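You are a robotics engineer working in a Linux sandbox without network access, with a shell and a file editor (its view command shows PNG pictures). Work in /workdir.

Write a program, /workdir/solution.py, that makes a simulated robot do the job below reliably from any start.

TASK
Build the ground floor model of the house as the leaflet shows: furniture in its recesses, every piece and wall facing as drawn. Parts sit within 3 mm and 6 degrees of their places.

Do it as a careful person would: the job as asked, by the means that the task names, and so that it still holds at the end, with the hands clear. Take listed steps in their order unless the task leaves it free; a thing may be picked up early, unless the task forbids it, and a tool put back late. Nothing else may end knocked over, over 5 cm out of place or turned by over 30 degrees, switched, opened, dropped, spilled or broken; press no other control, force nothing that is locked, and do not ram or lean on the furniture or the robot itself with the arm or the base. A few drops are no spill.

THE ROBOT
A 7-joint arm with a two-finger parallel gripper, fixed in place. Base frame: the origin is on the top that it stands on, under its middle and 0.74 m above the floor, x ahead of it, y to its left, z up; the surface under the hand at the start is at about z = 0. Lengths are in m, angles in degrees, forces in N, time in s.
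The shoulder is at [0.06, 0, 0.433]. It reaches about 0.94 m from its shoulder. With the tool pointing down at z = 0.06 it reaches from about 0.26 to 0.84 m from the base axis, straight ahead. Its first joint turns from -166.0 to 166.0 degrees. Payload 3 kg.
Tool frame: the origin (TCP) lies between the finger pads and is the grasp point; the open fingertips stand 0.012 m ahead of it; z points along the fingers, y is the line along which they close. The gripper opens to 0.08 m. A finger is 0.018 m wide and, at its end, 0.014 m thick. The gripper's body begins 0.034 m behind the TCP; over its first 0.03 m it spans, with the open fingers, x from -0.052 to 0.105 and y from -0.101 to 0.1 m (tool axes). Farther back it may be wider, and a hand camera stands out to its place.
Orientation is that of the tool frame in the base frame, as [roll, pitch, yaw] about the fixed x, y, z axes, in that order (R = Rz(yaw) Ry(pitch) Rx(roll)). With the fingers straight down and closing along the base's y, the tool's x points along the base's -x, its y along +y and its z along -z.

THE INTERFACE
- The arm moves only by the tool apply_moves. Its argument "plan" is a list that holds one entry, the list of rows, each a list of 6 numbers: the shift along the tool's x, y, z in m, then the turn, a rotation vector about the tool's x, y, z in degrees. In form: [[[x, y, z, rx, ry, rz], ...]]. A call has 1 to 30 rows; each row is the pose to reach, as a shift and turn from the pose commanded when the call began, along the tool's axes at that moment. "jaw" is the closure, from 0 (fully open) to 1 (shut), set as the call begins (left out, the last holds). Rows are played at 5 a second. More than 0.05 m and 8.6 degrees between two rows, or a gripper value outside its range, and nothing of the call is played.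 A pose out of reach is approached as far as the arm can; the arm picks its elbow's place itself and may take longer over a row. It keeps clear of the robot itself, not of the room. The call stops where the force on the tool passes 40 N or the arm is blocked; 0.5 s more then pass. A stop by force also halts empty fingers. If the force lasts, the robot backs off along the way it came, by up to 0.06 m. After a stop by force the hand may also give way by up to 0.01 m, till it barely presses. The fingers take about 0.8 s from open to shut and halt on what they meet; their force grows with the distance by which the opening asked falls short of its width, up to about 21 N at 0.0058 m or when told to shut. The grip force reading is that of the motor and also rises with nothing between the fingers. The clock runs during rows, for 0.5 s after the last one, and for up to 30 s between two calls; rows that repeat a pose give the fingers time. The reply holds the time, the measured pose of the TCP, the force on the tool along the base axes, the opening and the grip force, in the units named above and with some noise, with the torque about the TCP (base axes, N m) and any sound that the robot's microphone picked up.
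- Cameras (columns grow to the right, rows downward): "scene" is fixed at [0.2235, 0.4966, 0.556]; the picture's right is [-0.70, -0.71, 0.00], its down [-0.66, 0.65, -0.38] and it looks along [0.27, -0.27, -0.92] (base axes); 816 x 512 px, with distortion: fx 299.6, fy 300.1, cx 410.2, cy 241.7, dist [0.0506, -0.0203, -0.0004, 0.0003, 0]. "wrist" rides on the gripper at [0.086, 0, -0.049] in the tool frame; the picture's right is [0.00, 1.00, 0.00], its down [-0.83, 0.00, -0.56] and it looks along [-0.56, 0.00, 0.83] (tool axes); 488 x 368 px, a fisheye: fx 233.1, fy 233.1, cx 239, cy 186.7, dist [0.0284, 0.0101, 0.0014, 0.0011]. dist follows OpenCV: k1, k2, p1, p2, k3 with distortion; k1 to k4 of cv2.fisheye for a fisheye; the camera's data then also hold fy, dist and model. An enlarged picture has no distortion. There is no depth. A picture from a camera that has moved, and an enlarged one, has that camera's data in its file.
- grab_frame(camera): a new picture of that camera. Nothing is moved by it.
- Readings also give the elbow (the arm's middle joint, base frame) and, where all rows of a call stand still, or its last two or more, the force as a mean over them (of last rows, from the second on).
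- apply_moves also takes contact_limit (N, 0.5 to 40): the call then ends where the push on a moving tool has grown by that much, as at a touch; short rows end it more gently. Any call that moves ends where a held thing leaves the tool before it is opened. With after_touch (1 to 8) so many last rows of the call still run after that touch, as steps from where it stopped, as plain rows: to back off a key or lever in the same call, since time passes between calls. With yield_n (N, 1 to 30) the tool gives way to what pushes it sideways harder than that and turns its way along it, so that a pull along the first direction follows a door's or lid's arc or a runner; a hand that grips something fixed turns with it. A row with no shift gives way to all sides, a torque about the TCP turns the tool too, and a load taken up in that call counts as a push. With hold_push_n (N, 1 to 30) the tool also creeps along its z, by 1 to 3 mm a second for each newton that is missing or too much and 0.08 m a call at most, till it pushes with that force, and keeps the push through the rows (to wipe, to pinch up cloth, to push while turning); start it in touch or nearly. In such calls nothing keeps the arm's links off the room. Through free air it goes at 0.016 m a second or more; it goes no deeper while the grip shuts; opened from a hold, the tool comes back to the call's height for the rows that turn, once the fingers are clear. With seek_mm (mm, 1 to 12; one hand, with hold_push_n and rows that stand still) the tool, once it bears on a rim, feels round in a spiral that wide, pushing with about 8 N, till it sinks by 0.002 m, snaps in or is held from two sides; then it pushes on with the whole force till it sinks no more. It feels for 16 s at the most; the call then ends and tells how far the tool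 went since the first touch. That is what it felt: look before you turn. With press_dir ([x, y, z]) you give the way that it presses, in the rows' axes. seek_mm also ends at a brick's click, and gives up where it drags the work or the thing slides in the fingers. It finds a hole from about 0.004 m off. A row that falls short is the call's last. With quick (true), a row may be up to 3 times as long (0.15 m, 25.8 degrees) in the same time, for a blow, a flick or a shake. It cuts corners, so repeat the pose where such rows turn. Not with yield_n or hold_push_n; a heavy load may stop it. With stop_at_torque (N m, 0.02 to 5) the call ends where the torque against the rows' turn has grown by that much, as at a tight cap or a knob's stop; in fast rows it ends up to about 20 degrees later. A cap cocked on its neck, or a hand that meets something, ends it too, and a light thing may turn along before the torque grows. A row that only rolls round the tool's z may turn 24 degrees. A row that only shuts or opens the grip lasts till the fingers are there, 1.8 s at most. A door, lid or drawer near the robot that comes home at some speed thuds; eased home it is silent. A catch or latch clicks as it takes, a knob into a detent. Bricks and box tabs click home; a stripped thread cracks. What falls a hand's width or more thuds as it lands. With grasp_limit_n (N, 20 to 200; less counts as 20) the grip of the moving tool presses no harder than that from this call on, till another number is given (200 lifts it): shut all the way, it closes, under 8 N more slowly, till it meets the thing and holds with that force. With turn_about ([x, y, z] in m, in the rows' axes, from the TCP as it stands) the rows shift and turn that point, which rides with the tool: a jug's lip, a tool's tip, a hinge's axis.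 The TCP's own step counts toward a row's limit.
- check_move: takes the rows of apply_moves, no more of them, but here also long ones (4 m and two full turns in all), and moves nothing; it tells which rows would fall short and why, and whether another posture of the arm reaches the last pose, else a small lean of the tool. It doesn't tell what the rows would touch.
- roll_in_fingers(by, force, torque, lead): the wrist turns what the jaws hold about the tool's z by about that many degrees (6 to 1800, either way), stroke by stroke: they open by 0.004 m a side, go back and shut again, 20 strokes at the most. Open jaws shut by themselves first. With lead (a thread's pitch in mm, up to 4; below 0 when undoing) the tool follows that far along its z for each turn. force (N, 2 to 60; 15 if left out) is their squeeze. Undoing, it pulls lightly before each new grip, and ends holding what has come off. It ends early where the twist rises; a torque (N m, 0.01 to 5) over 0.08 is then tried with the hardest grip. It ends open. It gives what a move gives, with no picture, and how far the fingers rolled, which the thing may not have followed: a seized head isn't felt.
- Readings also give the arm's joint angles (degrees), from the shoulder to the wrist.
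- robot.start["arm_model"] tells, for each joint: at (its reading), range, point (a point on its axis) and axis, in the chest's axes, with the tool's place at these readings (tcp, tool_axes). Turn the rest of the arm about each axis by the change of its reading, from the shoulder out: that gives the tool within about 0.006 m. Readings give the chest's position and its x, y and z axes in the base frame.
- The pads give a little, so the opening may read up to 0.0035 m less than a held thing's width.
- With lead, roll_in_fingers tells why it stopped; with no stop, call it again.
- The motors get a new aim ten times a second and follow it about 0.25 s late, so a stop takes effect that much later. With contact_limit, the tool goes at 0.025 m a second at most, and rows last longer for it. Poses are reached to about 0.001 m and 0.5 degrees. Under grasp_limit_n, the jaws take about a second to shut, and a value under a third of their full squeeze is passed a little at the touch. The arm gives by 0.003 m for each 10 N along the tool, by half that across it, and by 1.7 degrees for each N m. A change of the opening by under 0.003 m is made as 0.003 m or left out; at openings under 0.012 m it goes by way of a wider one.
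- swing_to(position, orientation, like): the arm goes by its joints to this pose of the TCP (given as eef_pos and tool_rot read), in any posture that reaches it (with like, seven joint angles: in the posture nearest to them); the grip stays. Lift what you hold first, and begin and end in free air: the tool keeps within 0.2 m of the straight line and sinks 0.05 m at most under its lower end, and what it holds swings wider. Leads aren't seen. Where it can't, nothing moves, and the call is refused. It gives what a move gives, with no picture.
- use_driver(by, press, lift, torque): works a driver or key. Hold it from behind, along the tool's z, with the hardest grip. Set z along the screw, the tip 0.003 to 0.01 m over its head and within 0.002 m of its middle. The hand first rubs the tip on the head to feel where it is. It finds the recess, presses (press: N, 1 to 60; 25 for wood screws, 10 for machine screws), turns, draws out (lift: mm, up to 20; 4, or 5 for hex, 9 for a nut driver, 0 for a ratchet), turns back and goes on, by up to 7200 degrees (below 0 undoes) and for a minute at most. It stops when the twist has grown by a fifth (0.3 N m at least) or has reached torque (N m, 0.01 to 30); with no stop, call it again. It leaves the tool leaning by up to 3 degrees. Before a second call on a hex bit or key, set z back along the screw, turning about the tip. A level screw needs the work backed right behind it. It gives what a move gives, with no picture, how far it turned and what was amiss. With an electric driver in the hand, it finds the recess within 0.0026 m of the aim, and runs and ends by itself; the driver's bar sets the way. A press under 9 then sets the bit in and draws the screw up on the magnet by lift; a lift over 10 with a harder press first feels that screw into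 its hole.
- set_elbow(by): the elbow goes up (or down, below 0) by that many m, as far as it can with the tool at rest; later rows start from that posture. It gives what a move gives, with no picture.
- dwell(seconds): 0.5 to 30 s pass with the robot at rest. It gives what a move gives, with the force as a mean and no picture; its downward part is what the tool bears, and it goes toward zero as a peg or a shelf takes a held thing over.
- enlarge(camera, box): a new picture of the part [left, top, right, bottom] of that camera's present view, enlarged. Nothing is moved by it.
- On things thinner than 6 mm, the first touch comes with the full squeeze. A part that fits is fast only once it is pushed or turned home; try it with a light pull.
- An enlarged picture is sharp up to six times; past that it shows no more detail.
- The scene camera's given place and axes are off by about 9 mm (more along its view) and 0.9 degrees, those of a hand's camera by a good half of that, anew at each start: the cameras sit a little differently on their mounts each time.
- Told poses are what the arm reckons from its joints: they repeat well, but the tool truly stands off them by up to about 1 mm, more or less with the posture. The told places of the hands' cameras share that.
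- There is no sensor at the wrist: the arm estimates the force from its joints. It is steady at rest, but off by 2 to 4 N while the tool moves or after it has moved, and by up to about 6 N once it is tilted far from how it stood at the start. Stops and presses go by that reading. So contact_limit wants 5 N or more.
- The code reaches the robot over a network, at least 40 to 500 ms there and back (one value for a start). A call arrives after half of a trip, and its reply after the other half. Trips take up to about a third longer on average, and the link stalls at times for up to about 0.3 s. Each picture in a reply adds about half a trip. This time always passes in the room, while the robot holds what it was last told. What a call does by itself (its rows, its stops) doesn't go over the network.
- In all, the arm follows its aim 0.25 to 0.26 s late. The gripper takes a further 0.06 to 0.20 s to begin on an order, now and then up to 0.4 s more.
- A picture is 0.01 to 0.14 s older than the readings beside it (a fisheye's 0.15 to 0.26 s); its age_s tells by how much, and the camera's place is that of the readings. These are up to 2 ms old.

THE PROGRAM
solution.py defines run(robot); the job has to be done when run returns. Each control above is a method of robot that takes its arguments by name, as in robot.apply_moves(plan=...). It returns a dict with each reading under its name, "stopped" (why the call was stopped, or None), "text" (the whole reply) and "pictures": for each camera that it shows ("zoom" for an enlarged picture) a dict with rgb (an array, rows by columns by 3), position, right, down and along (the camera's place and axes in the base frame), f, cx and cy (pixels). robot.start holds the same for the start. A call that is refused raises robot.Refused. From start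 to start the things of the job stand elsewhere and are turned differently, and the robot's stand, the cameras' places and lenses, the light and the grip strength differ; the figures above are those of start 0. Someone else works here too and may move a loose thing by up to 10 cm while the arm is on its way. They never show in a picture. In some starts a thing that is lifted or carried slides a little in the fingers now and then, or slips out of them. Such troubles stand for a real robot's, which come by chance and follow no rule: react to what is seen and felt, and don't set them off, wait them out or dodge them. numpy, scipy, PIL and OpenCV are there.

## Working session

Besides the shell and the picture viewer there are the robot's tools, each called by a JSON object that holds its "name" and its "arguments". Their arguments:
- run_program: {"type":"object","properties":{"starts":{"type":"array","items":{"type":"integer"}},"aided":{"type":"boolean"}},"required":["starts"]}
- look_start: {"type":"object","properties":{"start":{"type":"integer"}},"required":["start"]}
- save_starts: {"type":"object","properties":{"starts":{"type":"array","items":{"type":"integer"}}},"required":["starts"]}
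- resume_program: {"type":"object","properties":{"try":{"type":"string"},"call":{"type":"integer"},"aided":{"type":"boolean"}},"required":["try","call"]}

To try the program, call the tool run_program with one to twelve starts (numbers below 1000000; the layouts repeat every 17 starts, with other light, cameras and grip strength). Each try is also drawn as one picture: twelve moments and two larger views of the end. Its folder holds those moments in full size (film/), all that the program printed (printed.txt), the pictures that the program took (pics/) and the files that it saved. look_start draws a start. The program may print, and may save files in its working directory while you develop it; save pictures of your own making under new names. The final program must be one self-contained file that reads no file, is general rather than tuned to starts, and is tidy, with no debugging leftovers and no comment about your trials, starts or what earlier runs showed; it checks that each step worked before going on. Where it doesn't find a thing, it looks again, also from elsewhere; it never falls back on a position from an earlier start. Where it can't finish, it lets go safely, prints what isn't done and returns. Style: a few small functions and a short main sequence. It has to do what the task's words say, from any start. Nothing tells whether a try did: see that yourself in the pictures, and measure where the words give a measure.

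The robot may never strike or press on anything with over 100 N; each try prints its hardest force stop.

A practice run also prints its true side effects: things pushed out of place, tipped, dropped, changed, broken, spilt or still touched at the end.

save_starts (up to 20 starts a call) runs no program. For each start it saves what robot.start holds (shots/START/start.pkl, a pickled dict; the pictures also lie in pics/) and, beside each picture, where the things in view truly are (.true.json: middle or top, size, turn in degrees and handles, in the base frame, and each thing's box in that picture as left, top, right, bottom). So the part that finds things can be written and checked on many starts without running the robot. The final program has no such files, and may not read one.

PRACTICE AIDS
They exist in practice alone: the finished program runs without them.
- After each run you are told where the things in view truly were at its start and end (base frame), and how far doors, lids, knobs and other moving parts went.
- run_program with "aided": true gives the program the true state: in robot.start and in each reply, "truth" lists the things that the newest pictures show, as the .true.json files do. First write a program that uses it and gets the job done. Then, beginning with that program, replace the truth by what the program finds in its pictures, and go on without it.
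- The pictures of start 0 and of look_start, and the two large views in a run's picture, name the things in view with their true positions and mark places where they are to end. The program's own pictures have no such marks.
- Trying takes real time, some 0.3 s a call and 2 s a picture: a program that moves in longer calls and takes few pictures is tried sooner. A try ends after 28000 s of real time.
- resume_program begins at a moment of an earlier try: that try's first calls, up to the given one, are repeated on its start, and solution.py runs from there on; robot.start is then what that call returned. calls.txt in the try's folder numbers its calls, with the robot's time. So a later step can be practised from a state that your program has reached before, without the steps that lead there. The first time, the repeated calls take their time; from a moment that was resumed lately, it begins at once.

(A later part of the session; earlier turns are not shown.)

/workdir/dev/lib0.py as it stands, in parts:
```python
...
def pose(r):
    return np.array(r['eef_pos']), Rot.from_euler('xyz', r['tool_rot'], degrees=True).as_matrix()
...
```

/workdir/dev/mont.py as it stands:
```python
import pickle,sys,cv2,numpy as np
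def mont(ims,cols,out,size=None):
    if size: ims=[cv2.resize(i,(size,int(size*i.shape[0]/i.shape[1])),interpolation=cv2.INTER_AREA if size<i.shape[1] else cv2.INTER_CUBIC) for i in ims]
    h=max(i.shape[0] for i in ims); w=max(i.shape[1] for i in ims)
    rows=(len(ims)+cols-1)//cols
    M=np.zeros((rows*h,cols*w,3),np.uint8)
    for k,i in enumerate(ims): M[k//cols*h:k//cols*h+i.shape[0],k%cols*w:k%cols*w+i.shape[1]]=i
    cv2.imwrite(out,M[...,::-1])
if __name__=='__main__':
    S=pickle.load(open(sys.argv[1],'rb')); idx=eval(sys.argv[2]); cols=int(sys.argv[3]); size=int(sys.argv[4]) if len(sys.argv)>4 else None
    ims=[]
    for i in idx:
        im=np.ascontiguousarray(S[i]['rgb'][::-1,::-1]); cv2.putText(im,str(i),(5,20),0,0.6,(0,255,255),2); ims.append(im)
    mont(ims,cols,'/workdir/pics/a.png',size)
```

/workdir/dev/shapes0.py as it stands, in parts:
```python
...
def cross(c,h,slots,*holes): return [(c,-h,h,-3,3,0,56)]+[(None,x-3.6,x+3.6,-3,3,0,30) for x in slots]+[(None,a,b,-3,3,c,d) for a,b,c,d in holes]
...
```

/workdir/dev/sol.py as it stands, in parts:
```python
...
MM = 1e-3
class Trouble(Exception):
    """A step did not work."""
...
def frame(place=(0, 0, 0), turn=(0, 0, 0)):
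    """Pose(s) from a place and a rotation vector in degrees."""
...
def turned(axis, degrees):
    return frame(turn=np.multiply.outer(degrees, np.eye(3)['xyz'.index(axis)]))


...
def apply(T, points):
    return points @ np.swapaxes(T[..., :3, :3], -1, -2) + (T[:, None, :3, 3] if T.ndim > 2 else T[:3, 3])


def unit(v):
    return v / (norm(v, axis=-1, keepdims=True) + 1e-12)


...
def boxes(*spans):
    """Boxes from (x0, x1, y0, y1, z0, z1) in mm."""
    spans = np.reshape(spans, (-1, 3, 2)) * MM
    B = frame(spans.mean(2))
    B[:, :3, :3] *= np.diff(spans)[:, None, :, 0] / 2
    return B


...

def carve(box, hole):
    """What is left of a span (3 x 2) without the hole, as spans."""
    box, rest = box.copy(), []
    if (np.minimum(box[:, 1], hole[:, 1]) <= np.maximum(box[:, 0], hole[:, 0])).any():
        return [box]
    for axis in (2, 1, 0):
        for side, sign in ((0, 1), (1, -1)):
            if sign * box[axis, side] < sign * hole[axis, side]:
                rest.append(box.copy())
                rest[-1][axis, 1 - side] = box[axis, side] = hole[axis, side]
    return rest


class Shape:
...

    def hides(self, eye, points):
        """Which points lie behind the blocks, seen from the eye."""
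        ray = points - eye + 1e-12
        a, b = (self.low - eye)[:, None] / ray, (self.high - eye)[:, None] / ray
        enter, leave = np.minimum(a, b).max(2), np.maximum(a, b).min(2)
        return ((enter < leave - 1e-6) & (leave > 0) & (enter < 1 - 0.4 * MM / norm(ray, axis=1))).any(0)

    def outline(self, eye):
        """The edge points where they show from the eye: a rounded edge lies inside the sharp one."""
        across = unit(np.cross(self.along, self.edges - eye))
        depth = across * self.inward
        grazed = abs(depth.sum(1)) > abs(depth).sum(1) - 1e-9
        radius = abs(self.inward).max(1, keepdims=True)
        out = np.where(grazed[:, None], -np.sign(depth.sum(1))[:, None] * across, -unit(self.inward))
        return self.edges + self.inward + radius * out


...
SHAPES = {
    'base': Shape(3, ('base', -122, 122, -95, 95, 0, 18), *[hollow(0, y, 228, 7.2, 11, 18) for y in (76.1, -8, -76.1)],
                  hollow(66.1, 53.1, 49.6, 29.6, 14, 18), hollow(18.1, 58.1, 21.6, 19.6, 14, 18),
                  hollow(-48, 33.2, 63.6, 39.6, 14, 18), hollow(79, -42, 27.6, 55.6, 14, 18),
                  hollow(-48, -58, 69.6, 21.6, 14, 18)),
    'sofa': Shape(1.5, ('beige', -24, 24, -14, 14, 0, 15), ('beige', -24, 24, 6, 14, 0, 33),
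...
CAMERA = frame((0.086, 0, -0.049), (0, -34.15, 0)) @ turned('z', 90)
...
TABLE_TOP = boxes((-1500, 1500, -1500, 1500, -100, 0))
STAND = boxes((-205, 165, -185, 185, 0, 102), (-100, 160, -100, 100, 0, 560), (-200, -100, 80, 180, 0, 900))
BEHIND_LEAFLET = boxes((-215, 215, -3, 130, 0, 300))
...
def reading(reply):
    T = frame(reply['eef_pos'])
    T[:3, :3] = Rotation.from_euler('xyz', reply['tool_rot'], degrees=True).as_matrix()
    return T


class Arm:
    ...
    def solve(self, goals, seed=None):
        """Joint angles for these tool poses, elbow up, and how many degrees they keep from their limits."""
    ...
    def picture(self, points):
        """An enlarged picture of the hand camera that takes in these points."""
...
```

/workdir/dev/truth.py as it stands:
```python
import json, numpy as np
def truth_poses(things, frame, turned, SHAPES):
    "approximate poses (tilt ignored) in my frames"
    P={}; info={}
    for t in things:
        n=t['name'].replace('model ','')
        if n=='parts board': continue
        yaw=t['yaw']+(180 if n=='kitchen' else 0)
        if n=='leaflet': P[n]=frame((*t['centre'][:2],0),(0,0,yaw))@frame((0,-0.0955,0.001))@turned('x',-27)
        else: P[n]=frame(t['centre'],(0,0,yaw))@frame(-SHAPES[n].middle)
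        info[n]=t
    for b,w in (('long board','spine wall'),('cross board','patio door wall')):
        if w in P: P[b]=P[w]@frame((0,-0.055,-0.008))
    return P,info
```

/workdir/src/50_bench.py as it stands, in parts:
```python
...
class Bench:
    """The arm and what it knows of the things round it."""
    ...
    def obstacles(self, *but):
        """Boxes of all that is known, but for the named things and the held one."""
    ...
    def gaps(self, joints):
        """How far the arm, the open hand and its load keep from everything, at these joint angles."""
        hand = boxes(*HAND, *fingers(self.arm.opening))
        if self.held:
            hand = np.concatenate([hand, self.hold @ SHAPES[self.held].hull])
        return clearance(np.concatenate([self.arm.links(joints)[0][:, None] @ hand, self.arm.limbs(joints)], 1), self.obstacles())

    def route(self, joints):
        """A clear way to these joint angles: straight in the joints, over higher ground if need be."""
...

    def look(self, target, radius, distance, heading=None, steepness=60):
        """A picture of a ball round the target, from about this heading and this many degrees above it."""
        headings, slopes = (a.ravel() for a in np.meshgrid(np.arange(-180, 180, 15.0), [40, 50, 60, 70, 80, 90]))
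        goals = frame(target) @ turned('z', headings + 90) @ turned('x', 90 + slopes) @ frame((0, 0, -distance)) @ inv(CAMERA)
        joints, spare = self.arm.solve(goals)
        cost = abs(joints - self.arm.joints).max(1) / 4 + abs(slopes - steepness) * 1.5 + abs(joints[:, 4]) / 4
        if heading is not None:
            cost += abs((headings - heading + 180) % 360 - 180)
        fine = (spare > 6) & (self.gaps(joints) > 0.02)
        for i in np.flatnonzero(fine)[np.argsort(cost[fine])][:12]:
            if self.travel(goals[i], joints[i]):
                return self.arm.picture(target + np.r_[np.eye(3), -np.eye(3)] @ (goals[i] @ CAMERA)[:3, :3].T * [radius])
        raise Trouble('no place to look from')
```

```bash
cd /workdir; python3 - <<'E'
import re
p='src/10_geometry.py'; s=open(p).read()
a=s.index("    def hides(self, eye, points):"); b=s.index("    def outline(self, eye):")
s=s[:a]+s[b:]
s=s.replace('''def carve(box, hole):''','''def hidden(eye, points, blocks):
    """Which points lie behind these boxes, seen from the eye."""
    back = inv(blocks)
    start = back[:, :3, :3] @ eye + back[:, :3, 3]
    pace = 1 / (back[:, :3, :3] @ (points - eye).T + 1e-9)
    middle, half = -start[..., None] * pace, abs(pace)
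    enter, leave = (middle - half).max(1), (middle + half).min(1)
    return ((enter < leave - 1e-6) & (leave > 0) & (enter < 1 - 0.4 * MM / norm(points - eye, axis=1))).any(0)


def carve(box, hole):''')
open(p,'w').write(s)
p='src/20_things.py'; s=open(p).read()
s=s.replace("STAND = boxes((-205, 165, -185, 185, 0, 102), (-100, 160, -100, 100, 0, 560), (-200, -100, 80, 180, 0, 900))",
"STAND = boxes((-210, 143, -135, 222, 0, 102), (-100, 140, -95, 95, 0, 540), (-215, -115, 115, 215, 0, 900))")
open(p,'w').write(s)
p='src/50_bench.py'; s=open(p).read()
a=s.index("    def look(")
s=s[:a]+'''    def look(self, target, radius, distance, heading=None, steepness=60, at=None, unlike=()):
        """A picture of a ball round the target, from about this distance, heading and angle above the table.

        Views in which the thing `at` is hidden, or that are like the views `unlike`, are avoided.
        """
        headings, slopes, lengths, aims = (a.ravel() for a in np.meshgrid(
            np.arange(-180, 180, 15.0), np.arange(40, 91, 10), [1, 1.3, 1.7], [0, -18, 18]))
        eyes = frame(target) @ turned('z', headings + 90) @ turned('x', 90 + slopes) @ frame(np.outer(lengths, [0, 0, -distance]))
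        goals = eyes @ turned('x', aims) @ inv(CAMERA)
        joints, spare = self.arm.solve(goals)
        cost = (abs(joints - self.arm.joints).max(1) / 8 + abs(slopes - steepness) * 1.5 + abs(joints[:, 4]) / 4
                + 60 * (lengths - 1) + abs(aims) / 2)
        if heading is not None:
            cost += abs((headings - heading + 180) % 360 - 180)
        for view in unlike:
            cost += 150 * np.maximum(0, eyes[:, :3, 2] @ unit(target - view.pose[:3, 3]) - 0.5)
        fine = np.flatnonzero(spare > 5)
        fine = fine[self.gaps(joints[fine]) > 0.02]
        if at:
            points, others = apply(self.poses[at], SHAPES[at].corners), self.obstacles(at)[1:]
            cost[fine] += [120 * hidden(eye, points, others).mean() for eye in eyes[fine, :3, 3]]
        for i in fine[np.argsort(cost[fine])][:15]:
            if self.travel(goals[i], joints[i]):
                return self.arm.picture(target + radius * np.r_[eyes[i, :3, :2].T, -eyes[i, :3, :2].T])
        raise Trouble('no place to look from')


'''
open(p,'w').write(s)
E
cat > dev/hook_collect.py <<'E'
import pickle, time, sys
sys.path.insert(0,'/workdir/dev')
from truth import truth_poses
def run(robot):
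    t0=time.time()
    B=Bench(robot); A=B.arm; shots=[]
    def keep(tag,v): 
        p=dict(v.picture); p.update(tag=tag,opening=v.opening,eef=reading(A.reply),q=A.joints); shots.append(p); return v
    P,info=truth_poses(robot.start['truth'],frame,turned,SHAPES)
    c=P['base'][:3,3]+[0,0,0.018]; az=np.degrees(np.arctan2(c[1],c[0]-0.06))
    def polar(r,a): return np.array([0.06+r*np.cos(np.radians(a)),r*np.sin(np.radians(a)),0])
    for r,a,h,s in [(0.45,az+10,az+10,70)]+[(0.67,az+a,az+a,60) for a in (-30,0,30)]+[(0.3,az+a,az+a+180,70) for a in (55,0,-55)]:
        try: keep('survey',B.look(polar(r,a),0.27,0.5,h,s))
        except Trouble as e: print('T',r,a,e)
    things=robot.grab_frame(camera='scene')['truth']+robot.start['truth']
    P,info=truth_poses(things,frame,turned,SHAPES)
    if 'leaflet' not in P: P['leaflet']=frame(polar(0.7,az+23*np.sign(np.cross(P['base'][:3,3],P['spine wall'][:3,3])[2])*(1 if norm(P['spine wall'][:2,3])<0.6 else -1)),(0,0,az-90))@frame((0,-0.0955,0.001))@turned('x',-27)
    B.poses=P
    for h,s in ((az+180,70),(az-90,60),(az,60),(az+90,70)):
        try: keep('base',B.look(c,0.15,0.28,h,s))
        except Trouble as e: print('T base',h,e)
    for n in ('sofa','table','cabinet','kitchen','staircase'):
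        if n not in info: print('no',n); continue
        c=np.array(info[n]['centre'])+np.random.uniform(-.005,.005,3); vs=[]
        for k in range(2):
            try: vs.append(keep(n,B.look(c,0.06,0.2,None,55,n,vs)))
            except Trouble as e: print('T',n,e)
    pickle.dump(dict(shots=shots,things=things,P=P),open('shots.pkl','wb'))
E
./build collect; python3 - <<'E'
import sys,pickle,time,numpy as np
sys.path.insert(0,'/workdir/dev')
from sol import *
from truth import truth_poses
class R: pass
for s,n in ((0,'kitchen'),(1,'sofa'),(1,'cabinet')):
    r=R(); r.start=pickle.load(open(f'/workdir/shots/{s}/start.pkl','rb'))
    B=Bench(r); B.poses,info=truth_poses(pickle.load(open(f'/workdir/runs/007_start{s}/shots.pkl','rb'))['things'],frame,turned,SHAPES)
    def travel(g,j):
        w=B.route(j)
        if w is None: return False
        B.arm.pose=g; B.arm.joints=j; return True
    B.travel=travel
    class V: pass
    def pic(p): v=V(); v.pose=B.arm.pose@CAMERA; return v
    B.arm.picture=pic
    vs=[]; t=time.time(); c=np.array(info[n]['centre'])
    for k in range(3):
        vs.append(B.look(c,0.06,0.2,None,55,n,vs)); d=c-vs[-1].pose[:3,3]; print(s,n,norm(d).round(2),np.degrees(np.arctan2(d[1],d[0])).round(),np.degrees(np.arcsin(-d[2]/norm(d))).round(),B.arm.joints.round(),round(time.time()-t,1))
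print(B.arm.least,B.arm.most)
E
```

```text
0 kitchen 0.2 45.0 90.0 [ 42.  23.  -0. 153.  -3.  57.  -0.] 0.2
0 kitchen 0.26 -135.0 40.0 [  43.    6.   -0.  153.   -2.   55. -181.] 0.3
0 kitchen 0.26 165.0 40.0 [  13.    0.    1.  161.   20.   51. -169.] 0.5
1 sofa 0.2 -27.0 90.0 [-17.  18.  -0. 162.  -3.  52.   0.] 0.1
1 sofa 0.26 -165.0 40.0 [   0.   -5.   -0.  165.  -10.   53. -186.] 0.3
1 sofa 0.34 120.0 40.0 [ -47.   -6.    0.  155.    8.   65. -172.] 0.5
1 cabinet 0.2 -105.0 50.0 [ -1.  11.   2. 168. 102.  12.   4.] 0.2
1 cabinet 0.26 165.0 50.0 [ -20.   -6.   -0.  158.   -3.   51. -183.] 0.4
1 cabinet 0.34 75.0 40.0 [ -67.   -9.    1.  156.   23.   63. -158.] 0.6
[-164.  -99. -164.    6. -164.  -33. -209.] [164.  99. 164. 174. 164. 179. 119.]
```

{"name": "run_program", "arguments": {"starts": [0,1,2,3,4,5,6,7,8], "aided": true}}

```text
start 0: the program ran to its end; ended at 184 s after 64 calls; force stops 0; side effects: none; picture: runs/008_start0/film.png
truly, at the start (base frame, m): model base middle [0.433, 0.259, 0.009], turned 93.0 degrees; front door wall middle [0.104, 0.322, 0.04], turned -2.0 degrees; spine wall middle [0.106, 0.372, 0.04], turned -2.0 degrees; lounge wall middle [0.108, 0.422, 0.04], turned -2.0 degrees; kitchen wall middle [0.681, 0.308, 0.036], turned -2.0 degrees; patio door wall middle [0.683, 0.358, 0.036], turned -2.0 degrees; gable wall middle [0.685, 0.408, 0.036], turned -2.0 degrees; model table middle [0.042, 0.244, 0.023], turned -2.0 degrees; model kitchen middle [0.204, 0.121, 0.017], turned -44.0 degrees; model cabinet middle [0.658, 0.139, 0.029], turned -65.0 degrees; model sofa middle [0.779, 0.154, 0.02], turned -10.0 degrees; model staircase middle [0.78, 0.224, 0.034], turned -6.0 degrees; parts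 board middle [0.68, 0.303, 0.009], turned -2.0 degrees; leaflet middle [0.419, 0.578, 0.133], turned 2.0 degrees
truly, at the end (base frame, m): model base middle [0.433, 0.259, 0.009], turned 93.0 degrees; front door wall middle [0.104, 0.322, 0.04], turned -2.0 degrees; spine wall middle [0.106, 0.372, 0.04], turned -2.0 degrees; lounge wall middle [0.108, 0.422, 0.04], turned -2.0 degrees; kitchen wall middle [0.681, 0.308, 0.036], turned -2.0 degrees; patio door wall middle [0.683, 0.358, 0.036], turned -2.0 degrees; gable wall middle [0.685, 0.408, 0.036], turned -2.0 degrees; model table middle [0.042, 0.244, 0.023], turned -2.0 degrees; model kitchen middle [0.204, 0.121, 0.017], turned -44.0 degrees; model cabinet middle [0.658, 0.139, 0.029], turned -65.0 degrees; model sofa middle [0.779, 0.154, 0.02], turned -10.0 degrees; model staircase middle [0.78, 0.224, 0.034], turned -6.0 degrees; parts board middle [0.68, 0.303, 0.009], turned -2.0 degrees

start 1: the program ran to its end; ended at 210 s after 64 calls; force stops 0; side effects: none; picture: runs/008_start1/film.png
truly, at the start (base frame, m): model base middle [0.491, 0.097, 0.009], turned -131.0 degrees; front door wall middle [0.717, 0.326, 0.04], turned -158.0 degrees; spine wall middle [0.736, 0.28, 0.04], turned -158.0 degrees; lounge wall middle [0.754, 0.233, 0.04], turned -158.0 degrees; kitchen wall middle [0.302, -0.112, 0.036], turned -136.0 degrees; patio door wall middle [0.337, -0.148, 0.036], turned -136.0 degrees; gable wall middle [0.372, -0.184, 0.036], turned -136.0 degrees; model table middle [0.744, 0.423, 0.023], turned -158.0 degrees; model kitchen middle [0.593, 0.39, 0.025], turned 143.0 degrees; model cabinet middle [0.27, -0.091, 0.037], turned -29.0 degrees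; model sofa middle [0.186, -0.046, 0.025], turned 136.0 degrees; model staircase middle [0.269, 0.001, 0.034], turned 176.0 degrees; parts board middle [0.716, 0.331, 0.009], turned -158.0 degrees
truly, at the end (base frame, m): model base middle [0.491, 0.097, 0.009], turned -131.0 degrees; front door wall middle [0.717, 0.326, 0.04], turned -158.0 degrees; spine wall middle [0.736, 0.28, 0.04], turned -158.0 degrees; lounge wall middle [0.754, 0.233, 0.04], turned -158.0 degrees; kitchen wall middle [0.302, -0.112, 0.036], turned -136.0 degrees; patio door wall middle [0.337, -0.148, 0.036], turned -136.0 degrees; gable wall middle [0.372, -0.184, 0.036], turned -136.0 degrees; model cabinet middle [0.27, -0.091, 0.037], turned -29.0 degrees; model sofa middle [0.186, -0.046, 0.025], turned 136.0 degrees; model staircase middle [0.269, 0.001, 0.034], turned 176.0 degrees; parts board middle [0.298, -0.109, 0.009], turned -136.0 degrees

start 2: the program ran to its end; ended at 172 s after 64 calls; force stops 0; side effects: none; picture: runs/008_start2/film.png
truly, at the start (base frame, m): model base middle [0.378, 0.322, 0.009], turned -6.0 degrees; front door wall middle [0.021, 0.342, 0.04], turned 0.0 degrees; spine wall middle [0.021, 0.392, 0.04], turned 0.0 degrees; lounge wall middle [0.021, 0.442, 0.04], turned 0.0 degrees; kitchen wall middle [0.655, 0.3, 0.036], turned 0.0 degrees; patio door wall middle [0.655, 0.35, 0.036], turned 0.0 degrees; gable wall middle [0.655, 0.4, 0.036], turned 0.0 degrees; model table middle [-0.038, 0.262, 0.023], turned 0.0 degrees; model kitchen middle [0.192, 0.081, 0.017], turned 177.0 degrees; model cabinet middle [0.744, 0.176, 0.037], turned 104.0 degrees; model sofa middle [0.575, 0.164, 0.023], turned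 -65.0 degrees; model staircase middle [0.668, 0.14, 0.026], turned -81.0 degrees; parts board middle [0.655, 0.295, 0.009], turned 0.0 degrees
truly, at the end (base frame, m): model base middle [0.378, 0.322, 0.009], turned -6.0 degrees; front door wall middle [0.021, 0.342, 0.04], turned 0.0 degrees; spine wall middle [0.021, 0.392, 0.04], turned 0.0 degrees; lounge wall middle [0.021, 0.442, 0.04], turned 0.0 degrees; kitchen wall middle [0.655, 0.3, 0.036], turned 0.0 degrees; patio door wall middle [0.655, 0.35, 0.036], turned 0.0 degrees; gable wall middle [0.655, 0.4, 0.036], turned 0.0 degrees; model table middle [-0.038, 0.262, 0.023], turned 0.0 degrees; model kitchen middle [0.192, 0.081, 0.017], turned 177.0 degrees; model cabinet middle [0.744, 0.176, 0.037], turned 104.0 degrees; model sofa middle [0.575, 0.164, 0.023], turned -65.0 degrees; model staircase middle [0.668, 0.14, 0.026], turned -81.0 degrees; parts board middle [0.655, 0.295, 0.009], turned 0.0 degrees

start 3: the program ran to its end; ended at 193 s after 66 calls; force stops 0; side effects: none; picture: runs/008_start3/film.png
truly, at the start (base frame, m): model base middle [0.524, 0.083, 0.009], turned 49.0 degrees; front door wall middle [0.749, 0.317, 0.04], turned -126.0 degrees; spine wall middle [0.789, 0.287, 0.04], turned -126.0 degrees; lounge wall middle [0.83, 0.258, 0.04], turned -126.0 degrees; kitchen wall middle [0.31, -0.12, 0.036], turned -135.0 degrees; patio door wall middle [0.346, -0.156, 0.036], turned -135.0 degrees; gable wall middle [0.381, -0.191, 0.036], turned -135.0 degrees; model table middle [0.719, 0.412, 0.023], turned -126.0 degrees; model kitchen middle [0.608, 0.278, 0.025], turned 133.0 degrees; model cabinet middle [0.288, 0.084, 0.029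], turned -148.0 degrees; model sofa middle [0.208, 0.107, 0.017], turned -174.0 degrees; model staircase middle [0.269, -0.033, 0.034], turned -50.0 degrees; parts board middle [0.745, 0.32, 0.009], turned -126.0 degrees; leaflet middle [0.741, -0.062, 0.133], turned -132.0 degrees
truly, at the end (base frame, m): model base middle [0.524, 0.083, 0.009], turned 49.0 degrees; front door wall middle [0.749, 0.317, 0.04], turned -126.0 degrees; spine wall middle [0.789, 0.287, 0.04], turned -126.0 degrees; lounge wall middle [0.83, 0.258, 0.04], turned -126.0 degrees; kitchen wall middle [0.31, -0.12, 0.036], turned -135.0 degrees; patio door wall middle [0.346, -0.156, 0.036], turned -135.0 degrees; gable wall middle [0.381, -0.191, 0.036], turned -135.0 degrees; model table middle [0.719, 0.412, 0.023], turned -126.0 degrees; model cabinet middle [0.288, 0.084, 0.029], turned -148.0 degrees; model sofa middle [0.208, 0.107, 0.017], turned -174.0 degrees; model staircase middle [0.269, -0.033, 0.034], turned -50.0 degrees; parts board middle [0.307, -0.116, 0.009], turned -135.0 degrees

start 4: the program ran to its end; ended at 182 s after 67 calls; force stops 0; side effects: none; picture: runs/008_start4/film.png
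truly, at the start (base frame, m): model base middle [0.478, 0.248, 0.009], turned -75.0 degrees; front door wall middle [0.157, 0.309, 0.04], turned -7.0 degrees; spine wall middle [0.163, 0.358, 0.04], turned -7.0 degrees; lounge wall middle [0.17, 0.408, 0.04], turned -7.0 degrees; kitchen wall middle [0.742, 0.305, 0.036], turned -1.0 degrees; patio door wall middle [0.744, 0.355, 0.036], turned -1.0 degrees; gable wall middle [0.745, 0.405, 0.036], turned -1.0 degrees; model table middle [0.087, 0.237, 0.023], turned -7.0 degrees; model kitchen middle [0.237, 0.193, 0.025], turned 44.0 degrees; model cabinet middle [0.657, 0.141, 0.029], turned -128.0 degrees; model sofa middle [0.771, 0.258, 0.025], turned 122.0 degrees; model staircase middle [0.852, 0.211, 0.034], turned -88.0 degrees; leaflet middle [0.463, 0.569, 0.133], turned -3.0 degrees; parts board middle [0.742, 0.3, 0.009], turned -1.0 degrees
truly, at the end (base frame, m): model base middle [0.478, 0.248, 0.009], turned -75.0 degrees; front door wall middle [0.157, 0.309, 0.04], turned -7.0 degrees; spine wall middle [0.163, 0.358, 0.04], turned -7.0 degrees; lounge wall middle [0.17, 0.408, 0.04], turned -7.0 degrees; kitchen wall middle [0.742, 0.305, 0.036], turned -1.0 degrees; patio door wall middle [0.744, 0.355, 0.036], turned -1.0 degrees; gable wall middle [0.745, 0.405, 0.036], turned -1.0 degrees; model table middle [0.087, 0.237, 0.023], turned -7.0 degrees; model kitchen middle [0.237, 0.193, 0.025], turned 44.0 degrees; model cabinet middle [0.657, 0.141, 0.029], turned -128.0 degrees; model sofa middle [0.771, 0.258, 0.025], turned 122.0 degrees; model staircase middle [0.852, 0.211, 0.034], turned -88.0 degrees; parts board middle [0.742, 0.3, 0.009], turned -1.0 degrees

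start 5: the program ran to its end; ended at 187 s after 67 calls; force stops 0; side effects: none; picture: runs/008_start5/film.png
truly, at the start (base frame, m): model base middle [0.265, 0.413, 0.009], turned -86.0 degrees; front door wall middle [0.299, 0.715, 0.04], turned -81.0 degrees; spine wall middle [0.348, 0.722, 0.04], turned -81.0 degrees; lounge wall middle [0.398, 0.73, 0.04], turned -81.0 degrees; kitchen wall middle [0.306, 0.141, 0.036], turned -91.0 degrees; patio door wall middle [0.356, 0.14, 0.036], turned -91.0 degrees; gable wall middle [0.406, 0.138, 0.036], turned -91.0 degrees; model table middle [0.211, 0.762, 0.023], turned -81.0 degrees; model kitchen middle [0.232, 0.606, 0.025], turned -92.0 degrees; model cabinet middle [0.258, 0.192, 0.037], turned 179.0 degrees; model sofa middle [0.163, 0.169, 0.022], turned 179.0 degrees; model staircase middle [0.194, 0.05, 0.034], turned -35.0 degrees; parts board middle [0.301, 0.141, 0.009], turned -91.0 degrees; leaflet middle [0.568, 0.407, 0.133], turned -90.0 degrees
truly, at the end (base frame, m): model base middle [0.265, 0.413, 0.009], turned -86.0 degrees; front door wall middle [0.299, 0.715, 0.04], turned -81.0 degrees; spine wall middle [0.348, 0.722, 0.04], turned -81.0 degrees; lounge wall middle [0.398, 0.73, 0.04], turned -81.0 degrees; kitchen wall middle [0.306, 0.141, 0.036], turned -91.0 degrees; patio door wall middle [0.356, 0.14, 0.036], turned -91.0 degrees; gable wall middle [0.406, 0.138, 0.036], turned -91.0 degrees; model cabinet middle [0.258, 0.192, 0.037], turned 179.0 degrees; model sofa middle [0.163, 0.169, 0.022], turned 179.0 degrees; model staircase middle [0.194, 0.05, 0.034], turned -35.0 degrees; parts board middle [0.301, 0.141, 0.009], turned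 -91.0 degrees

start 6: the program ran to its end; ended at 181 s after 69 calls; force stops 0; side effects: none; picture: runs/008_start6/film.png
truly, at the start (base frame, m): model base middle [0.497, 0.292, 0.009], turned 78.0 degrees; front door wall middle [0.12, 0.305, 0.04], turned 1.0 degrees; spine wall middle [0.119, 0.355, 0.04], turned 1.0 degrees; lounge wall middle [0.119, 0.405, 0.04], turned 1.0 degrees; kitchen wall middle [0.767, 0.297, 0.036], turned 1.0 degrees; patio door wall middle [0.766, 0.347, 0.036], turned 1.0 degrees; gable wall middle [0.766, 0.397, 0.036], turned 1.0 degrees; model table middle [0.278, 0.259, 0.015], turned 91.0 degrees; model kitchen middle [0.302, 0.08, 0.017], turned -33.0 degrees; model cabinet middle [0.722, 0.094, 0.029], turned -39.0 degrees; model sofa middle [0.767, 0.252, 0.025], turned -93.0 degrees; model staircase middle [0.884, 0.197, 0.034], turned 104.0 degrees; parts board middle [0.12, 0.3, 0.009], turned 1.0 degrees; leaflet middle [0.462, 0.576, 0.133], turned 2.0 degrees
truly, at the end (base frame, m): model base middle [0.497, 0.292, 0.009], turned 78.0 degrees; front door wall middle [0.12, 0.305, 0.04], turned 1.0 degrees; spine wall middle [0.119, 0.355, 0.04], turned 1.0 degrees; lounge wall middle [0.119, 0.405, 0.04], turned 1.0 degrees; kitchen wall middle [0.767, 0.297, 0.036], turned 1.0 degrees; patio door wall middle [0.766, 0.347, 0.036], turned 1.0 degrees; gable wall middle [0.766, 0.397, 0.036], turned 1.0 degrees; model table middle [0.278, 0.259, 0.015], turned 91.0 degrees; model kitchen middle [0.302, 0.08, 0.017], turned -33.0 degrees; model cabinet middle [0.722, 0.094, 0.029], turned -39.0 degrees; model sofa middle [0.767, 0.252, 0.025], turned -93.0 degrees; model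 staircase middle [0.884, 0.197, 0.034], turned 104.0 degrees; parts board middle [0.767, 0.292, 0.009], turned 1.0 degrees

start 7: the program ran to its end; ended at 180 s after 62 calls; force stops 0; side effects: none; picture: runs/008_start7/film.png
truly, at the start (base frame, m): model base middle [0.37, 0.288, 0.009], turned -89.0 degrees; front door wall middle [0.037, 0.311, 0.04], turned 0.0 degrees; spine wall middle [0.037, 0.361, 0.04], turned 0.0 degrees; lounge wall middle [0.037, 0.411, 0.04], turned 0.0 degrees; kitchen wall middle [0.662, 0.314, 0.036], turned -2.0 degrees; patio door wall middle [0.663, 0.364, 0.036], turned -2.0 degrees; gable wall middle [0.665, 0.414, 0.036], turned -2.0 degrees; model table middle [0.189, 0.089, 0.015], turned 85.0 degrees; model kitchen middle [0.098, 0.231, 0.025], turned 0.0 degrees; model cabinet middle [0.591, 0.105, 0.029], turned 7.0 degrees; model sofa middle [0.663, 0.155, 0.02], turned -139.0 degrees; model staircase middle [0.782, 0.148, 0.013], turned -131.0 degrees; parts board middle [0.037, 0.306, 0.009], turned 0.0 degrees; leaflet middle [0.398, 0.561, 0.133], turned -2.0 degrees
truly, at the end (base frame, m): model base middle [0.37, 0.288, 0.009], turned -89.0 degrees; front door wall middle [0.037, 0.311, 0.04], turned 0.0 degrees; spine wall middle [0.037, 0.361, 0.04], turned 0.0 degrees; lounge wall middle [0.037, 0.411, 0.04], turned 0.0 degrees; kitchen wall middle [0.662, 0.314, 0.036], turned -2.0 degrees; patio door wall middle [0.663, 0.364, 0.036], turned -2.0 degrees; gable wall middle [0.665, 0.414, 0.036], turned -2.0 degrees; model table middle [0.189, 0.089, 0.015], turned 85.0 degrees; model kitchen middle [0.098, 0.231, 0.025], turned 0.0 degrees; model cabinet middle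 [0.591, 0.105, 0.029], turned 7.0 degrees; model sofa middle [0.663, 0.155, 0.02], turned -139.0 degrees; model staircase middle [0.782, 0.148, 0.013], turned -131.0 degrees; parts board middle [0.661, 0.309, 0.009], turned -2.0 degrees

start 8: the program ran to its end; ended at 165 s after 64 calls; force stops 0; side effects: none; picture: runs/008_start8/film.png
truly, at the start (base frame, m): model base middle [0.352, 0.224, 0.009], turned -83.0 degrees; front door wall middle [0.079, 0.257, 0.04], turned -1.0 degrees; spine wall middle [0.08, 0.307, 0.04], turned -1.0 degrees; lounge wall middle [0.081, 0.357, 0.04], turned -1.0 degrees; kitchen wall middle [0.654, 0.267, 0.036], turned -1.0 degrees; patio door wall middle [0.655, 0.317, 0.036], turned -1.0 degrees; gable wall middle [0.656, 0.367, 0.036], turned -1.0 degrees; model table middle [0.174, 0.086, 0.015], turned -57.0 degrees; model kitchen middle [0.198, 0.2, 0.025], turned 77.0 degrees; model cabinet middle [0.66, 0.199, 0.037], turned 84.0 degrees; model sofa middle [0.765, 0.156, 0.025], turned 54.0 degrees; model staircase middle [0.65, 0.093, 0.026], turned -96.0 degrees; parts board middle [0.654, 0.262, 0.009], turned -1.0 degrees
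truly, at the end (base frame, m): model base middle [0.352, 0.224, 0.009], turned -83.0 degrees; front door wall middle [0.079, 0.257, 0.04], turned -1.0 degrees; spine wall middle [0.08, 0.307, 0.04], turned -1.0 degrees; lounge wall middle [0.081, 0.357, 0.04], turned -1.0 degrees; kitchen wall middle [0.654, 0.267, 0.036], turned -1.0 degrees; patio door wall middle [0.655, 0.317, 0.036], turned -1.0 degrees; gable wall middle [0.656, 0.367, 0.036], turned -1.0 degrees; model table middle [0.174, 0.086, 0.015], turned -57.0 degrees; model kitchen middle [0.198, 0.2, 0.025], turned 77.0 degrees; model cabinet middle [0.66, 0.199, 0.037], turned 84.0 degrees; model sofa middle [0.765, 0.156, 0.025], turned 54.0 degrees; model staircase middle [0.65, 0.093, 0.026], turned -96.0 degrees; parts board middle [0.654, 0.262, 0.009], turned -1.0 degrees
```

{"name": "run_program", "arguments": {"starts": [9,10,11,12,13,14,15,16], "aided": true}}

```text
start 9: the program ran to its end; ended at 196 s after 66 calls; force stops 0; side effects: none; picture: runs/009_start9/film.png
truly, at the start (base frame, m): model base middle [0.424, 0.24, 0.009], turned 3.0 degrees; front door wall middle [0.124, 0.318, 0.04], turned 3.0 degrees; spine wall middle [0.121, 0.368, 0.04], turned 3.0 degrees; lounge wall middle [0.118, 0.418, 0.04], turned 3.0 degrees; kitchen wall middle [0.705, 0.3, 0.036], turned 0.0 degrees; patio door wall middle [0.705, 0.35, 0.036], turned 0.0 degrees; gable wall middle [0.705, 0.4, 0.036], turned 0.0 degrees; model table middle [0.222, 0.255, 0.023], turned 27.0 degrees; model kitchen middle [0.249, 0.09, 0.017], turned -28.0 degrees; model cabinet middle [0.707, 0.141, 0.029], turned -164.0 degrees; model sofa middle [0.588, 0.086, 0.017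], turned 133.0 degrees; model staircase middle [0.818, 0.247, 0.034], turned 69.0 degrees; parts board middle [0.124, 0.313, 0.009], turned 3.0 degrees; leaflet middle [0.466, 0.575, 0.133], turned 2.0 degrees; parts board middle [0.705, 0.295, 0.009], turned 0.0 degrees
truly, at the end (base frame, m): model base middle [0.424, 0.24, 0.009], turned 3.0 degrees; front door wall middle [0.124, 0.318, 0.04], turned 3.0 degrees; spine wall middle [0.121, 0.368, 0.04], turned 3.0 degrees; lounge wall middle [0.118, 0.418, 0.04], turned 3.0 degrees; kitchen wall middle [0.705, 0.3, 0.036], turned 0.0 degrees; patio door wall middle [0.705, 0.35, 0.036], turned 0.0 degrees; gable wall middle [0.705, 0.4, 0.036], turned 0.0 degrees; model table middle [0.222, 0.255, 0.023], turned 27.0 degrees; model kitchen middle [0.249, 0.09, 0.017], turned -28.0 degrees; model cabinet middle [0.707, 0.141, 0.029], turned -164.0 degrees; model sofa middle [0.588, 0.086, 0.017], turned 133.0 degrees; model staircase middle [0.818, 0.247, 0.034], turned 69.0 degrees; parts board middle [0.705, 0.295, 0.009], turned 0.0 degrees

start 10: the program ran to its end; ended at 184 s after 65 calls; force stops 0; side effects: none; picture: runs/009_start10/film.png
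truly, at the start (base frame, m): model base middle [0.467, 0.317, 0.009], turned -179.0 degrees; front door wall middle [0.127, 0.294, 0.04], turned 0.0 degrees; spine wall middle [0.127, 0.344, 0.04], turned 0.0 degrees; lounge wall middle [0.127, 0.394, 0.04], turned 0.0 degrees; kitchen wall middle [0.755, 0.3, 0.036], turned 0.0 degrees; patio door wall middle [0.755, 0.35, 0.036], turned 0.0 degrees; gable wall middle [0.755, 0.4, 0.036], turned 0.0 degrees; model table middle [0.232, 0.244, 0.023], turned 144.0 degrees; model kitchen middle [0.317, 0.12, 0.017], turned 77.0 degrees; model cabinet middle [0.728, 0.252, 0.037], turned -143.0 degrees; model sofa middle [0.719, 0.126, 0.017], turned 85.0 degrees; model staircase middle [0.783, 0.152, 0.031], turned 158.0 degrees; leaflet middle [0.502, 0.561, 0.133], turned 6.0 degrees; parts board middle [0.127, 0.289, 0.009], turned 0.0 degrees; parts board middle [0.755, 0.295, 0.009], turned 0.0 degrees
truly, at the end (base frame, m): model base middle [0.467, 0.317, 0.009], turned -179.0 degrees; front door wall middle [0.127, 0.294, 0.04], turned 0.0 degrees; spine wall middle [0.127, 0.344, 0.04], turned 0.0 degrees; lounge wall middle [0.127, 0.394, 0.04], turned 0.0 degrees; kitchen wall middle [0.755, 0.3, 0.036], turned 0.0 degrees; patio door wall middle [0.755, 0.35, 0.036], turned 0.0 degrees; gable wall middle [0.755, 0.4, 0.036], turned 0.0 degrees; model table middle [0.232, 0.244, 0.023], turned 144.0 degrees; model kitchen middle [0.317, 0.12, 0.017], turned 77.0 degrees; model cabinet middle [0.728, 0.252, 0.037], turned -143.0 degrees; model sofa middle [0.719, 0.126, 0.017], turned 85.0 degrees; model staircase middle [0.783, 0.152, 0.031], turned 158.0 degrees; parts board middle [0.755, 0.295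, 0.009], turned 0.0 degrees

start 11: the program ran to its end; ended at 172 s after 68 calls; force stops 0; side effects: none; picture: runs/009_start11/film.png
truly, at the start (base frame, m): model base middle [0.484, 0.242, 0.009], turned 0.0 degrees; front door wall middle [0.178, 0.316, 0.04], turned 6.0 degrees; spine wall middle [0.173, 0.365, 0.04], turned 6.0 degrees; lounge wall middle [0.168, 0.415, 0.04], turned 6.0 degrees; kitchen wall middle [0.753, 0.306, 0.036], turned -2.0 degrees; patio door wall middle [0.754, 0.356, 0.036], turned -2.0 degrees; gable wall middle [0.755, 0.406, 0.036], turned -2.0 degrees; model table middle [0.126, 0.23, 0.023], turned 6.0 degrees; model kitchen middle [0.271, 0.218, 0.025], turned -74.0 degrees; model cabinet middle [0.782, 0.234, 0.037], turned 76.0 degrees; model sofa middle [0.771, 0.16, 0.021], turned -30.0 degrees; model staircase middle [0.878, 0.157, 0.031], turned -136.0 degrees; leaflet middle [0.48, 0.564, 0.133], turned -1.0 degrees; parts board middle [0.178, 0.311, 0.009], turned 6.0 degrees
truly, at the end (base frame, m): model base middle [0.484, 0.242, 0.009], turned 0.0 degrees; front door wall middle [0.178, 0.316, 0.04], turned 6.0 degrees; spine wall middle [0.173, 0.365, 0.04], turned 6.0 degrees; lounge wall middle [0.168, 0.415, 0.04], turned 6.0 degrees; kitchen wall middle [0.753, 0.306, 0.036], turned -2.0 degrees; patio door wall middle [0.754, 0.356, 0.036], turned -2.0 degrees; gable wall middle [0.755, 0.406, 0.036], turned -2.0 degrees; model table middle [0.126, 0.23, 0.023], turned 6.0 degrees; model kitchen middle [0.271, 0.218, 0.025], turned -74.0 degrees; model cabinet middle [0.782, 0.234, 0.037], turned 76.0 degrees; model sofa middle [0.771, 0.16, 0.021], turned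 -30.0 degrees; model staircase middle [0.878, 0.157, 0.031], turned -136.0 degrees; parts board middle [0.752, 0.301, 0.009], turned -2.0 degrees

start 12: the program ran to its end; ended at 166 s after 65 calls; force stops 0; side effects: none; picture: runs/009_start12/film.png
truly, at the start (base frame, m): model base middle [0.459, 0.305, 0.009], turned -2.0 degrees; front door wall middle [0.128, 0.299, 0.04], turned 11.0 degrees; spine wall middle [0.119, 0.348, 0.04], turned 11.0 degrees; lounge wall middle [0.11, 0.397, 0.04], turned 11.0 degrees; kitchen wall middle [0.732, 0.304, 0.036], turned 1.0 degrees; patio door wall middle [0.731, 0.354, 0.036], turned 1.0 degrees; gable wall middle [0.731, 0.404, 0.036], turned 1.0 degrees; model table middle [0.258, 0.168, 0.02], turned 60.0 degrees; model kitchen middle [0.202, 0.231, 0.025], turned 11.0 degrees; model cabinet middle [0.696, 0.138, 0.009], turned 97.0 degrees; model sofa middle [0.631, 0.097, 0.017], turned 63.0 degrees; model staircase middle [0.85, 0.139, 0.026], turned 57.0 degrees; leaflet middle [0.483, 0.566, 0.133], turned 1.0 degrees; parts board middle [0.732, 0.299, 0.009], turned 1.0 degrees
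truly, at the end (base frame, m): model base middle [0.459, 0.305, 0.009], turned -2.0 degrees; front door wall middle [0.128, 0.299, 0.04], turned 11.0 degrees; spine wall middle [0.119, 0.348, 0.04], turned 11.0 degrees; lounge wall middle [0.11, 0.397, 0.04], turned 11.0 degrees; kitchen wall middle [0.732, 0.304, 0.036], turned 1.0 degrees; patio door wall middle [0.731, 0.354, 0.036], turned 1.0 degrees; gable wall middle [0.731, 0.404, 0.036], turned 1.0 degrees; model table middle [0.258, 0.168, 0.02], turned 60.0 degrees; model kitchen middle [0.202, 0.231, 0.025], turned 11.0 degrees; model cabinet middle [0.696, 0.138, 0.009], turned 97.0 degrees; model sofa middle [0.631, 0.097, 0.017], turned 63.0 degrees; model staircase middle [0.85, 0.139, 0.026], turned 57.0 degrees; parts board middle [0.732, 0.299, 0.009], turned 1.0 degrees

start 13: the program ran to its end; ended at 177 s after 64 calls; force stops 0; side effects: none; picture: runs/009_start13/film.png
truly, at the start (base frame, m): model base middle [0.451, 0.279, 0.009], turned -4.0 degrees; front door wall middle [0.167, 0.296, 0.04], turned -10.0 degrees; spine wall middle [0.176, 0.345, 0.04], turned -10.0 degrees; lounge wall middle [0.184, 0.395, 0.04], turned -10.0 degrees; kitchen wall middle [0.749, 0.283, 0.036], turned -2.0 degrees; patio door wall middle [0.751, 0.333, 0.036], turned -2.0 degrees; gable wall middle [0.752, 0.383, 0.036], turned -2.0 degrees; model table middle [0.094, 0.228, 0.023], turned -10.0 degrees; model kitchen middle [0.242, 0.158, 0.025], turned 79.0 degrees; model cabinet middle [0.644, 0.249, 0.037], turned 59.0 degrees; model sofa middle [0.829, 0.209, 0.025], turned -17.0 degrees; model staircase middle [0.65, 0.12, 0.013], turned 135.0 degrees
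truly, at the end (base frame, m): model base middle [0.451, 0.279, 0.009], turned -4.0 degrees; front door wall middle [0.167, 0.296, 0.04], turned -10.0 degrees; spine wall middle [0.176, 0.345, 0.04], turned -10.0 degrees; lounge wall middle [0.184, 0.395, 0.04], turned -10.0 degrees; kitchen wall middle [0.749, 0.283, 0.036], turned -2.0 degrees; patio door wall middle [0.751, 0.333, 0.036], turned -2.0 degrees; gable wall middle [0.752, 0.383, 0.036], turned -2.0 degrees; model table middle [0.094, 0.228, 0.023], turned -10.0 degrees; model kitchen middle [0.242, 0.158, 0.025], turned 79.0 degrees; model cabinet middle [0.644, 0.249, 0.037], turned 59.0 degrees; model sofa middle [0.829, 0.209, 0.025], turned -17.0 degrees; model staircase middle [0.65, 0.12, 0.013], turned 135.0 degrees; parts board middle [0.749, 0.278, 0.009], turned -2.0 degrees

start 14: the program ran to its end; ended at 181 s after 64 calls; force stops 0; side effects: none; picture: runs/009_start14/film.png
truly, at the start (base frame, m): model base middle [0.495, 0.258, 0.009], turned 0.0 degrees; front door wall middle [0.193, 0.298, 0.04], turned -13.0 degrees; spine wall middle [0.204, 0.347, 0.04], turned -13.0 degrees; lounge wall middle [0.215, 0.396, 0.04], turned -13.0 degrees; kitchen wall middle [0.758, 0.298, 0.036], turned -1.0 degrees; patio door wall middle [0.759, 0.348, 0.036], turned -1.0 degrees; gable wall middle [0.759, 0.398, 0.036], turned -1.0 degrees; model table middle [0.117, 0.233, 0.023], turned -13.0 degrees; model kitchen middle [0.234, 0.136, 0.022], turned 79.0 degrees; model cabinet middle [0.699, 0.126, 0.029], turned 4.0 degrees; model sofa middle [0.792, 0.217, 0.025], turned -146.0 degrees; model staircase middle [0.881, 0.181, 0.034], turned 50.0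 degrees
truly, at the end (base frame, m): model base middle [0.495, 0.258, 0.009], turned 0.0 degrees; front door wall middle [0.193, 0.298, 0.04], turned -13.0 degrees; spine wall middle [0.204, 0.347, 0.04], turned -13.0 degrees; lounge wall middle [0.215, 0.396, 0.04], turned -13.0 degrees; kitchen wall middle [0.758, 0.298, 0.036], turned -1.0 degrees; patio door wall middle [0.759, 0.348, 0.036], turned -1.0 degrees; gable wall middle [0.759, 0.398, 0.036], turned -1.0 degrees; model table middle [0.117, 0.233, 0.023], turned -13.0 degrees; model kitchen middle [0.234, 0.136, 0.022], turned 79.0 degrees; model cabinet middle [0.699, 0.126, 0.029], turned 4.0 degrees; model sofa middle [0.792, 0.217, 0.025], turned -146.0 degrees; model staircase middle [0.881, 0.181, 0.034], turned 50.0 degrees; parts board middle [0.758, 0.293, 0.009], turned -1.0 degrees

start 15: the program ran to its end; ended at 199 s after 69 calls; force stops 0; side effects: none; picture: runs/009_start15/film.png
truly, at the start (base frame, m): model base middle [0.287, 0.401, 0.009], turned -176.0 degrees; front door wall middle [0.274, 0.71, 0.04], turned -61.0 degrees; spine wall middle [0.318, 0.734, 0.04], turned -61.0 degrees; lounge wall middle [0.362, 0.758, 0.04], turned -61.0 degrees; kitchen wall middle [0.3, 0.145, 0.036], turned -90.0 degrees; patio door wall middle [0.35, 0.145, 0.036], turned -90.0 degrees; gable wall middle [0.4, 0.145, 0.036], turned -90.0 degrees; model table middle [0.175, 0.724, 0.023], turned -61.0 degrees; model kitchen middle [0.264, 0.588, 0.025], turned -174.0 degrees; model cabinet middle [0.259, 0.292, 0.02], turned -3.0 degrees; model sofa middle [0.21, 0.169, 0.025], turned -138.0 degrees; model staircase middle [0.267, 0.015, 0.032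], turned 162.0 degrees; parts board middle [0.295, 0.145, 0.009], turned -90.0 degrees; leaflet middle [0.572, 0.465, 0.133], turned -90.0 degrees
truly, at the end (base frame, m): model base middle [0.287, 0.401, 0.009], turned -176.0 degrees; front door wall middle [0.274, 0.71, 0.04], turned -61.0 degrees; spine wall middle [0.318, 0.734, 0.04], turned -61.0 degrees; lounge wall middle [0.362, 0.758, 0.04], turned -61.0 degrees; kitchen wall middle [0.3, 0.145, 0.036], turned -90.0 degrees; patio door wall middle [0.35, 0.145, 0.036], turned -90.0 degrees; gable wall middle [0.4, 0.145, 0.036], turned -90.0 degrees; model table middle [0.175, 0.724, 0.023], turned -61.0 degrees; model kitchen middle [0.264, 0.588, 0.025], turned -174.0 degrees; model cabinet middle [0.259, 0.292, 0.02], turned -3.0 degrees; model sofa middle [0.21, 0.169, 0.025], turned -138.0 degrees; model staircase middle [0.267, 0.015, 0.032], turned 162.0 degrees; parts board middle [0.295, 0.145, 0.009], turned -90.0 degrees

start 16: the program ran to its end; ended at 175 s after 67 calls; force stops 0; side effects: none; picture: runs/009_start16/film.png
truly, at the start (base frame, m): model base middle [0.479, 0.293, 0.009], turned 89.0 degrees; front door wall middle [0.204, 0.301, 0.04], turned -12.0 degrees; spine wall middle [0.215, 0.35, 0.04], turned -12.0 degrees; lounge wall middle [0.225, 0.399, 0.04], turned -12.0 degrees; kitchen wall middle [0.784, 0.317, 0.036], turned 4.0 degrees; patio door wall middle [0.781, 0.367, 0.036], turned 4.0 degrees; gable wall middle [0.777, 0.417, 0.036], turned 4.0 degrees; model table middle [0.128, 0.236, 0.023], turned -12.0 degrees; model kitchen middle [0.285, 0.232, 0.025], turned -70.0 degrees; model cabinet middle [0.766, 0.142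, 0.009], turned -76.0 degrees; model sofa middle [0.817, 0.193, 0.025], turned -177.0 degrees; model staircase middle [0.644, 0.108, 0.026], turned 49.0 degrees; parts board middle [0.203, 0.296, 0.009], turned -12.0 degrees; leaflet middle [0.517, 0.566, 0.133], turned 1.0 degrees
truly, at the end (base frame, m): model base middle [0.479, 0.293, 0.009], turned 89.0 degrees; front door wall middle [0.204, 0.301, 0.04], turned -12.0 degrees; spine wall middle [0.215, 0.35, 0.04], turned -12.0 degrees; lounge wall middle [0.225, 0.399, 0.04], turned -12.0 degrees; kitchen wall middle [0.784, 0.317, 0.036], turned 4.0 degrees; patio door wall middle [0.781, 0.367, 0.036], turned 4.0 degrees; gable wall middle [0.777, 0.417, 0.036], turned 4.0 degrees; model table middle [0.128, 0.236, 0.023], turned -12.0 degrees; model kitchen middle [0.285, 0.232, 0.025], turned -70.0 degrees; model cabinet middle [0.766, 0.142, 0.009], turned -76.0 degrees; model sofa middle [0.817, 0.193, 0.025], turned -177.0 degrees; model staircase middle [0.644, 0.108, 0.026], turned 49.0 degrees; parts board middle [0.784, 0.312, 0.009], turned 4.0 degrees
```

```bash
cd /workdir; for d in runs/008_* runs/009_*; do grep -v "^$" $d/printed.txt | head -3 | cut -c1-150; done
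```

```text
(no output)
```

```bash
cd /workdir; cat > dev/data.py <<'E'
import pickle,sys,cv2,time,numpy as np
sys.path.insert(0,'/workdir/dev')
from mont import mont
def load(s): return pickle.load(open(f'/workdir/runs/{"008" if s<9 else "009"}_start{s}/shots.pkl','rb'))
def flip(im,text=''):
    im=np.ascontiguousarray(im[::-1,::-1]); cv2.putText(im,str(text),(5,20),0,0.6,(0,255,255),2); return im
E
python3 - <<'E'
import sys; sys.path.insert(0,'/workdir/dev')
from data import *
mont([flip(load(s)['shots'][2]['rgb'],s) for s in range(17)],6,'pics/a.png',320)
E
```

```text
(no output)
```

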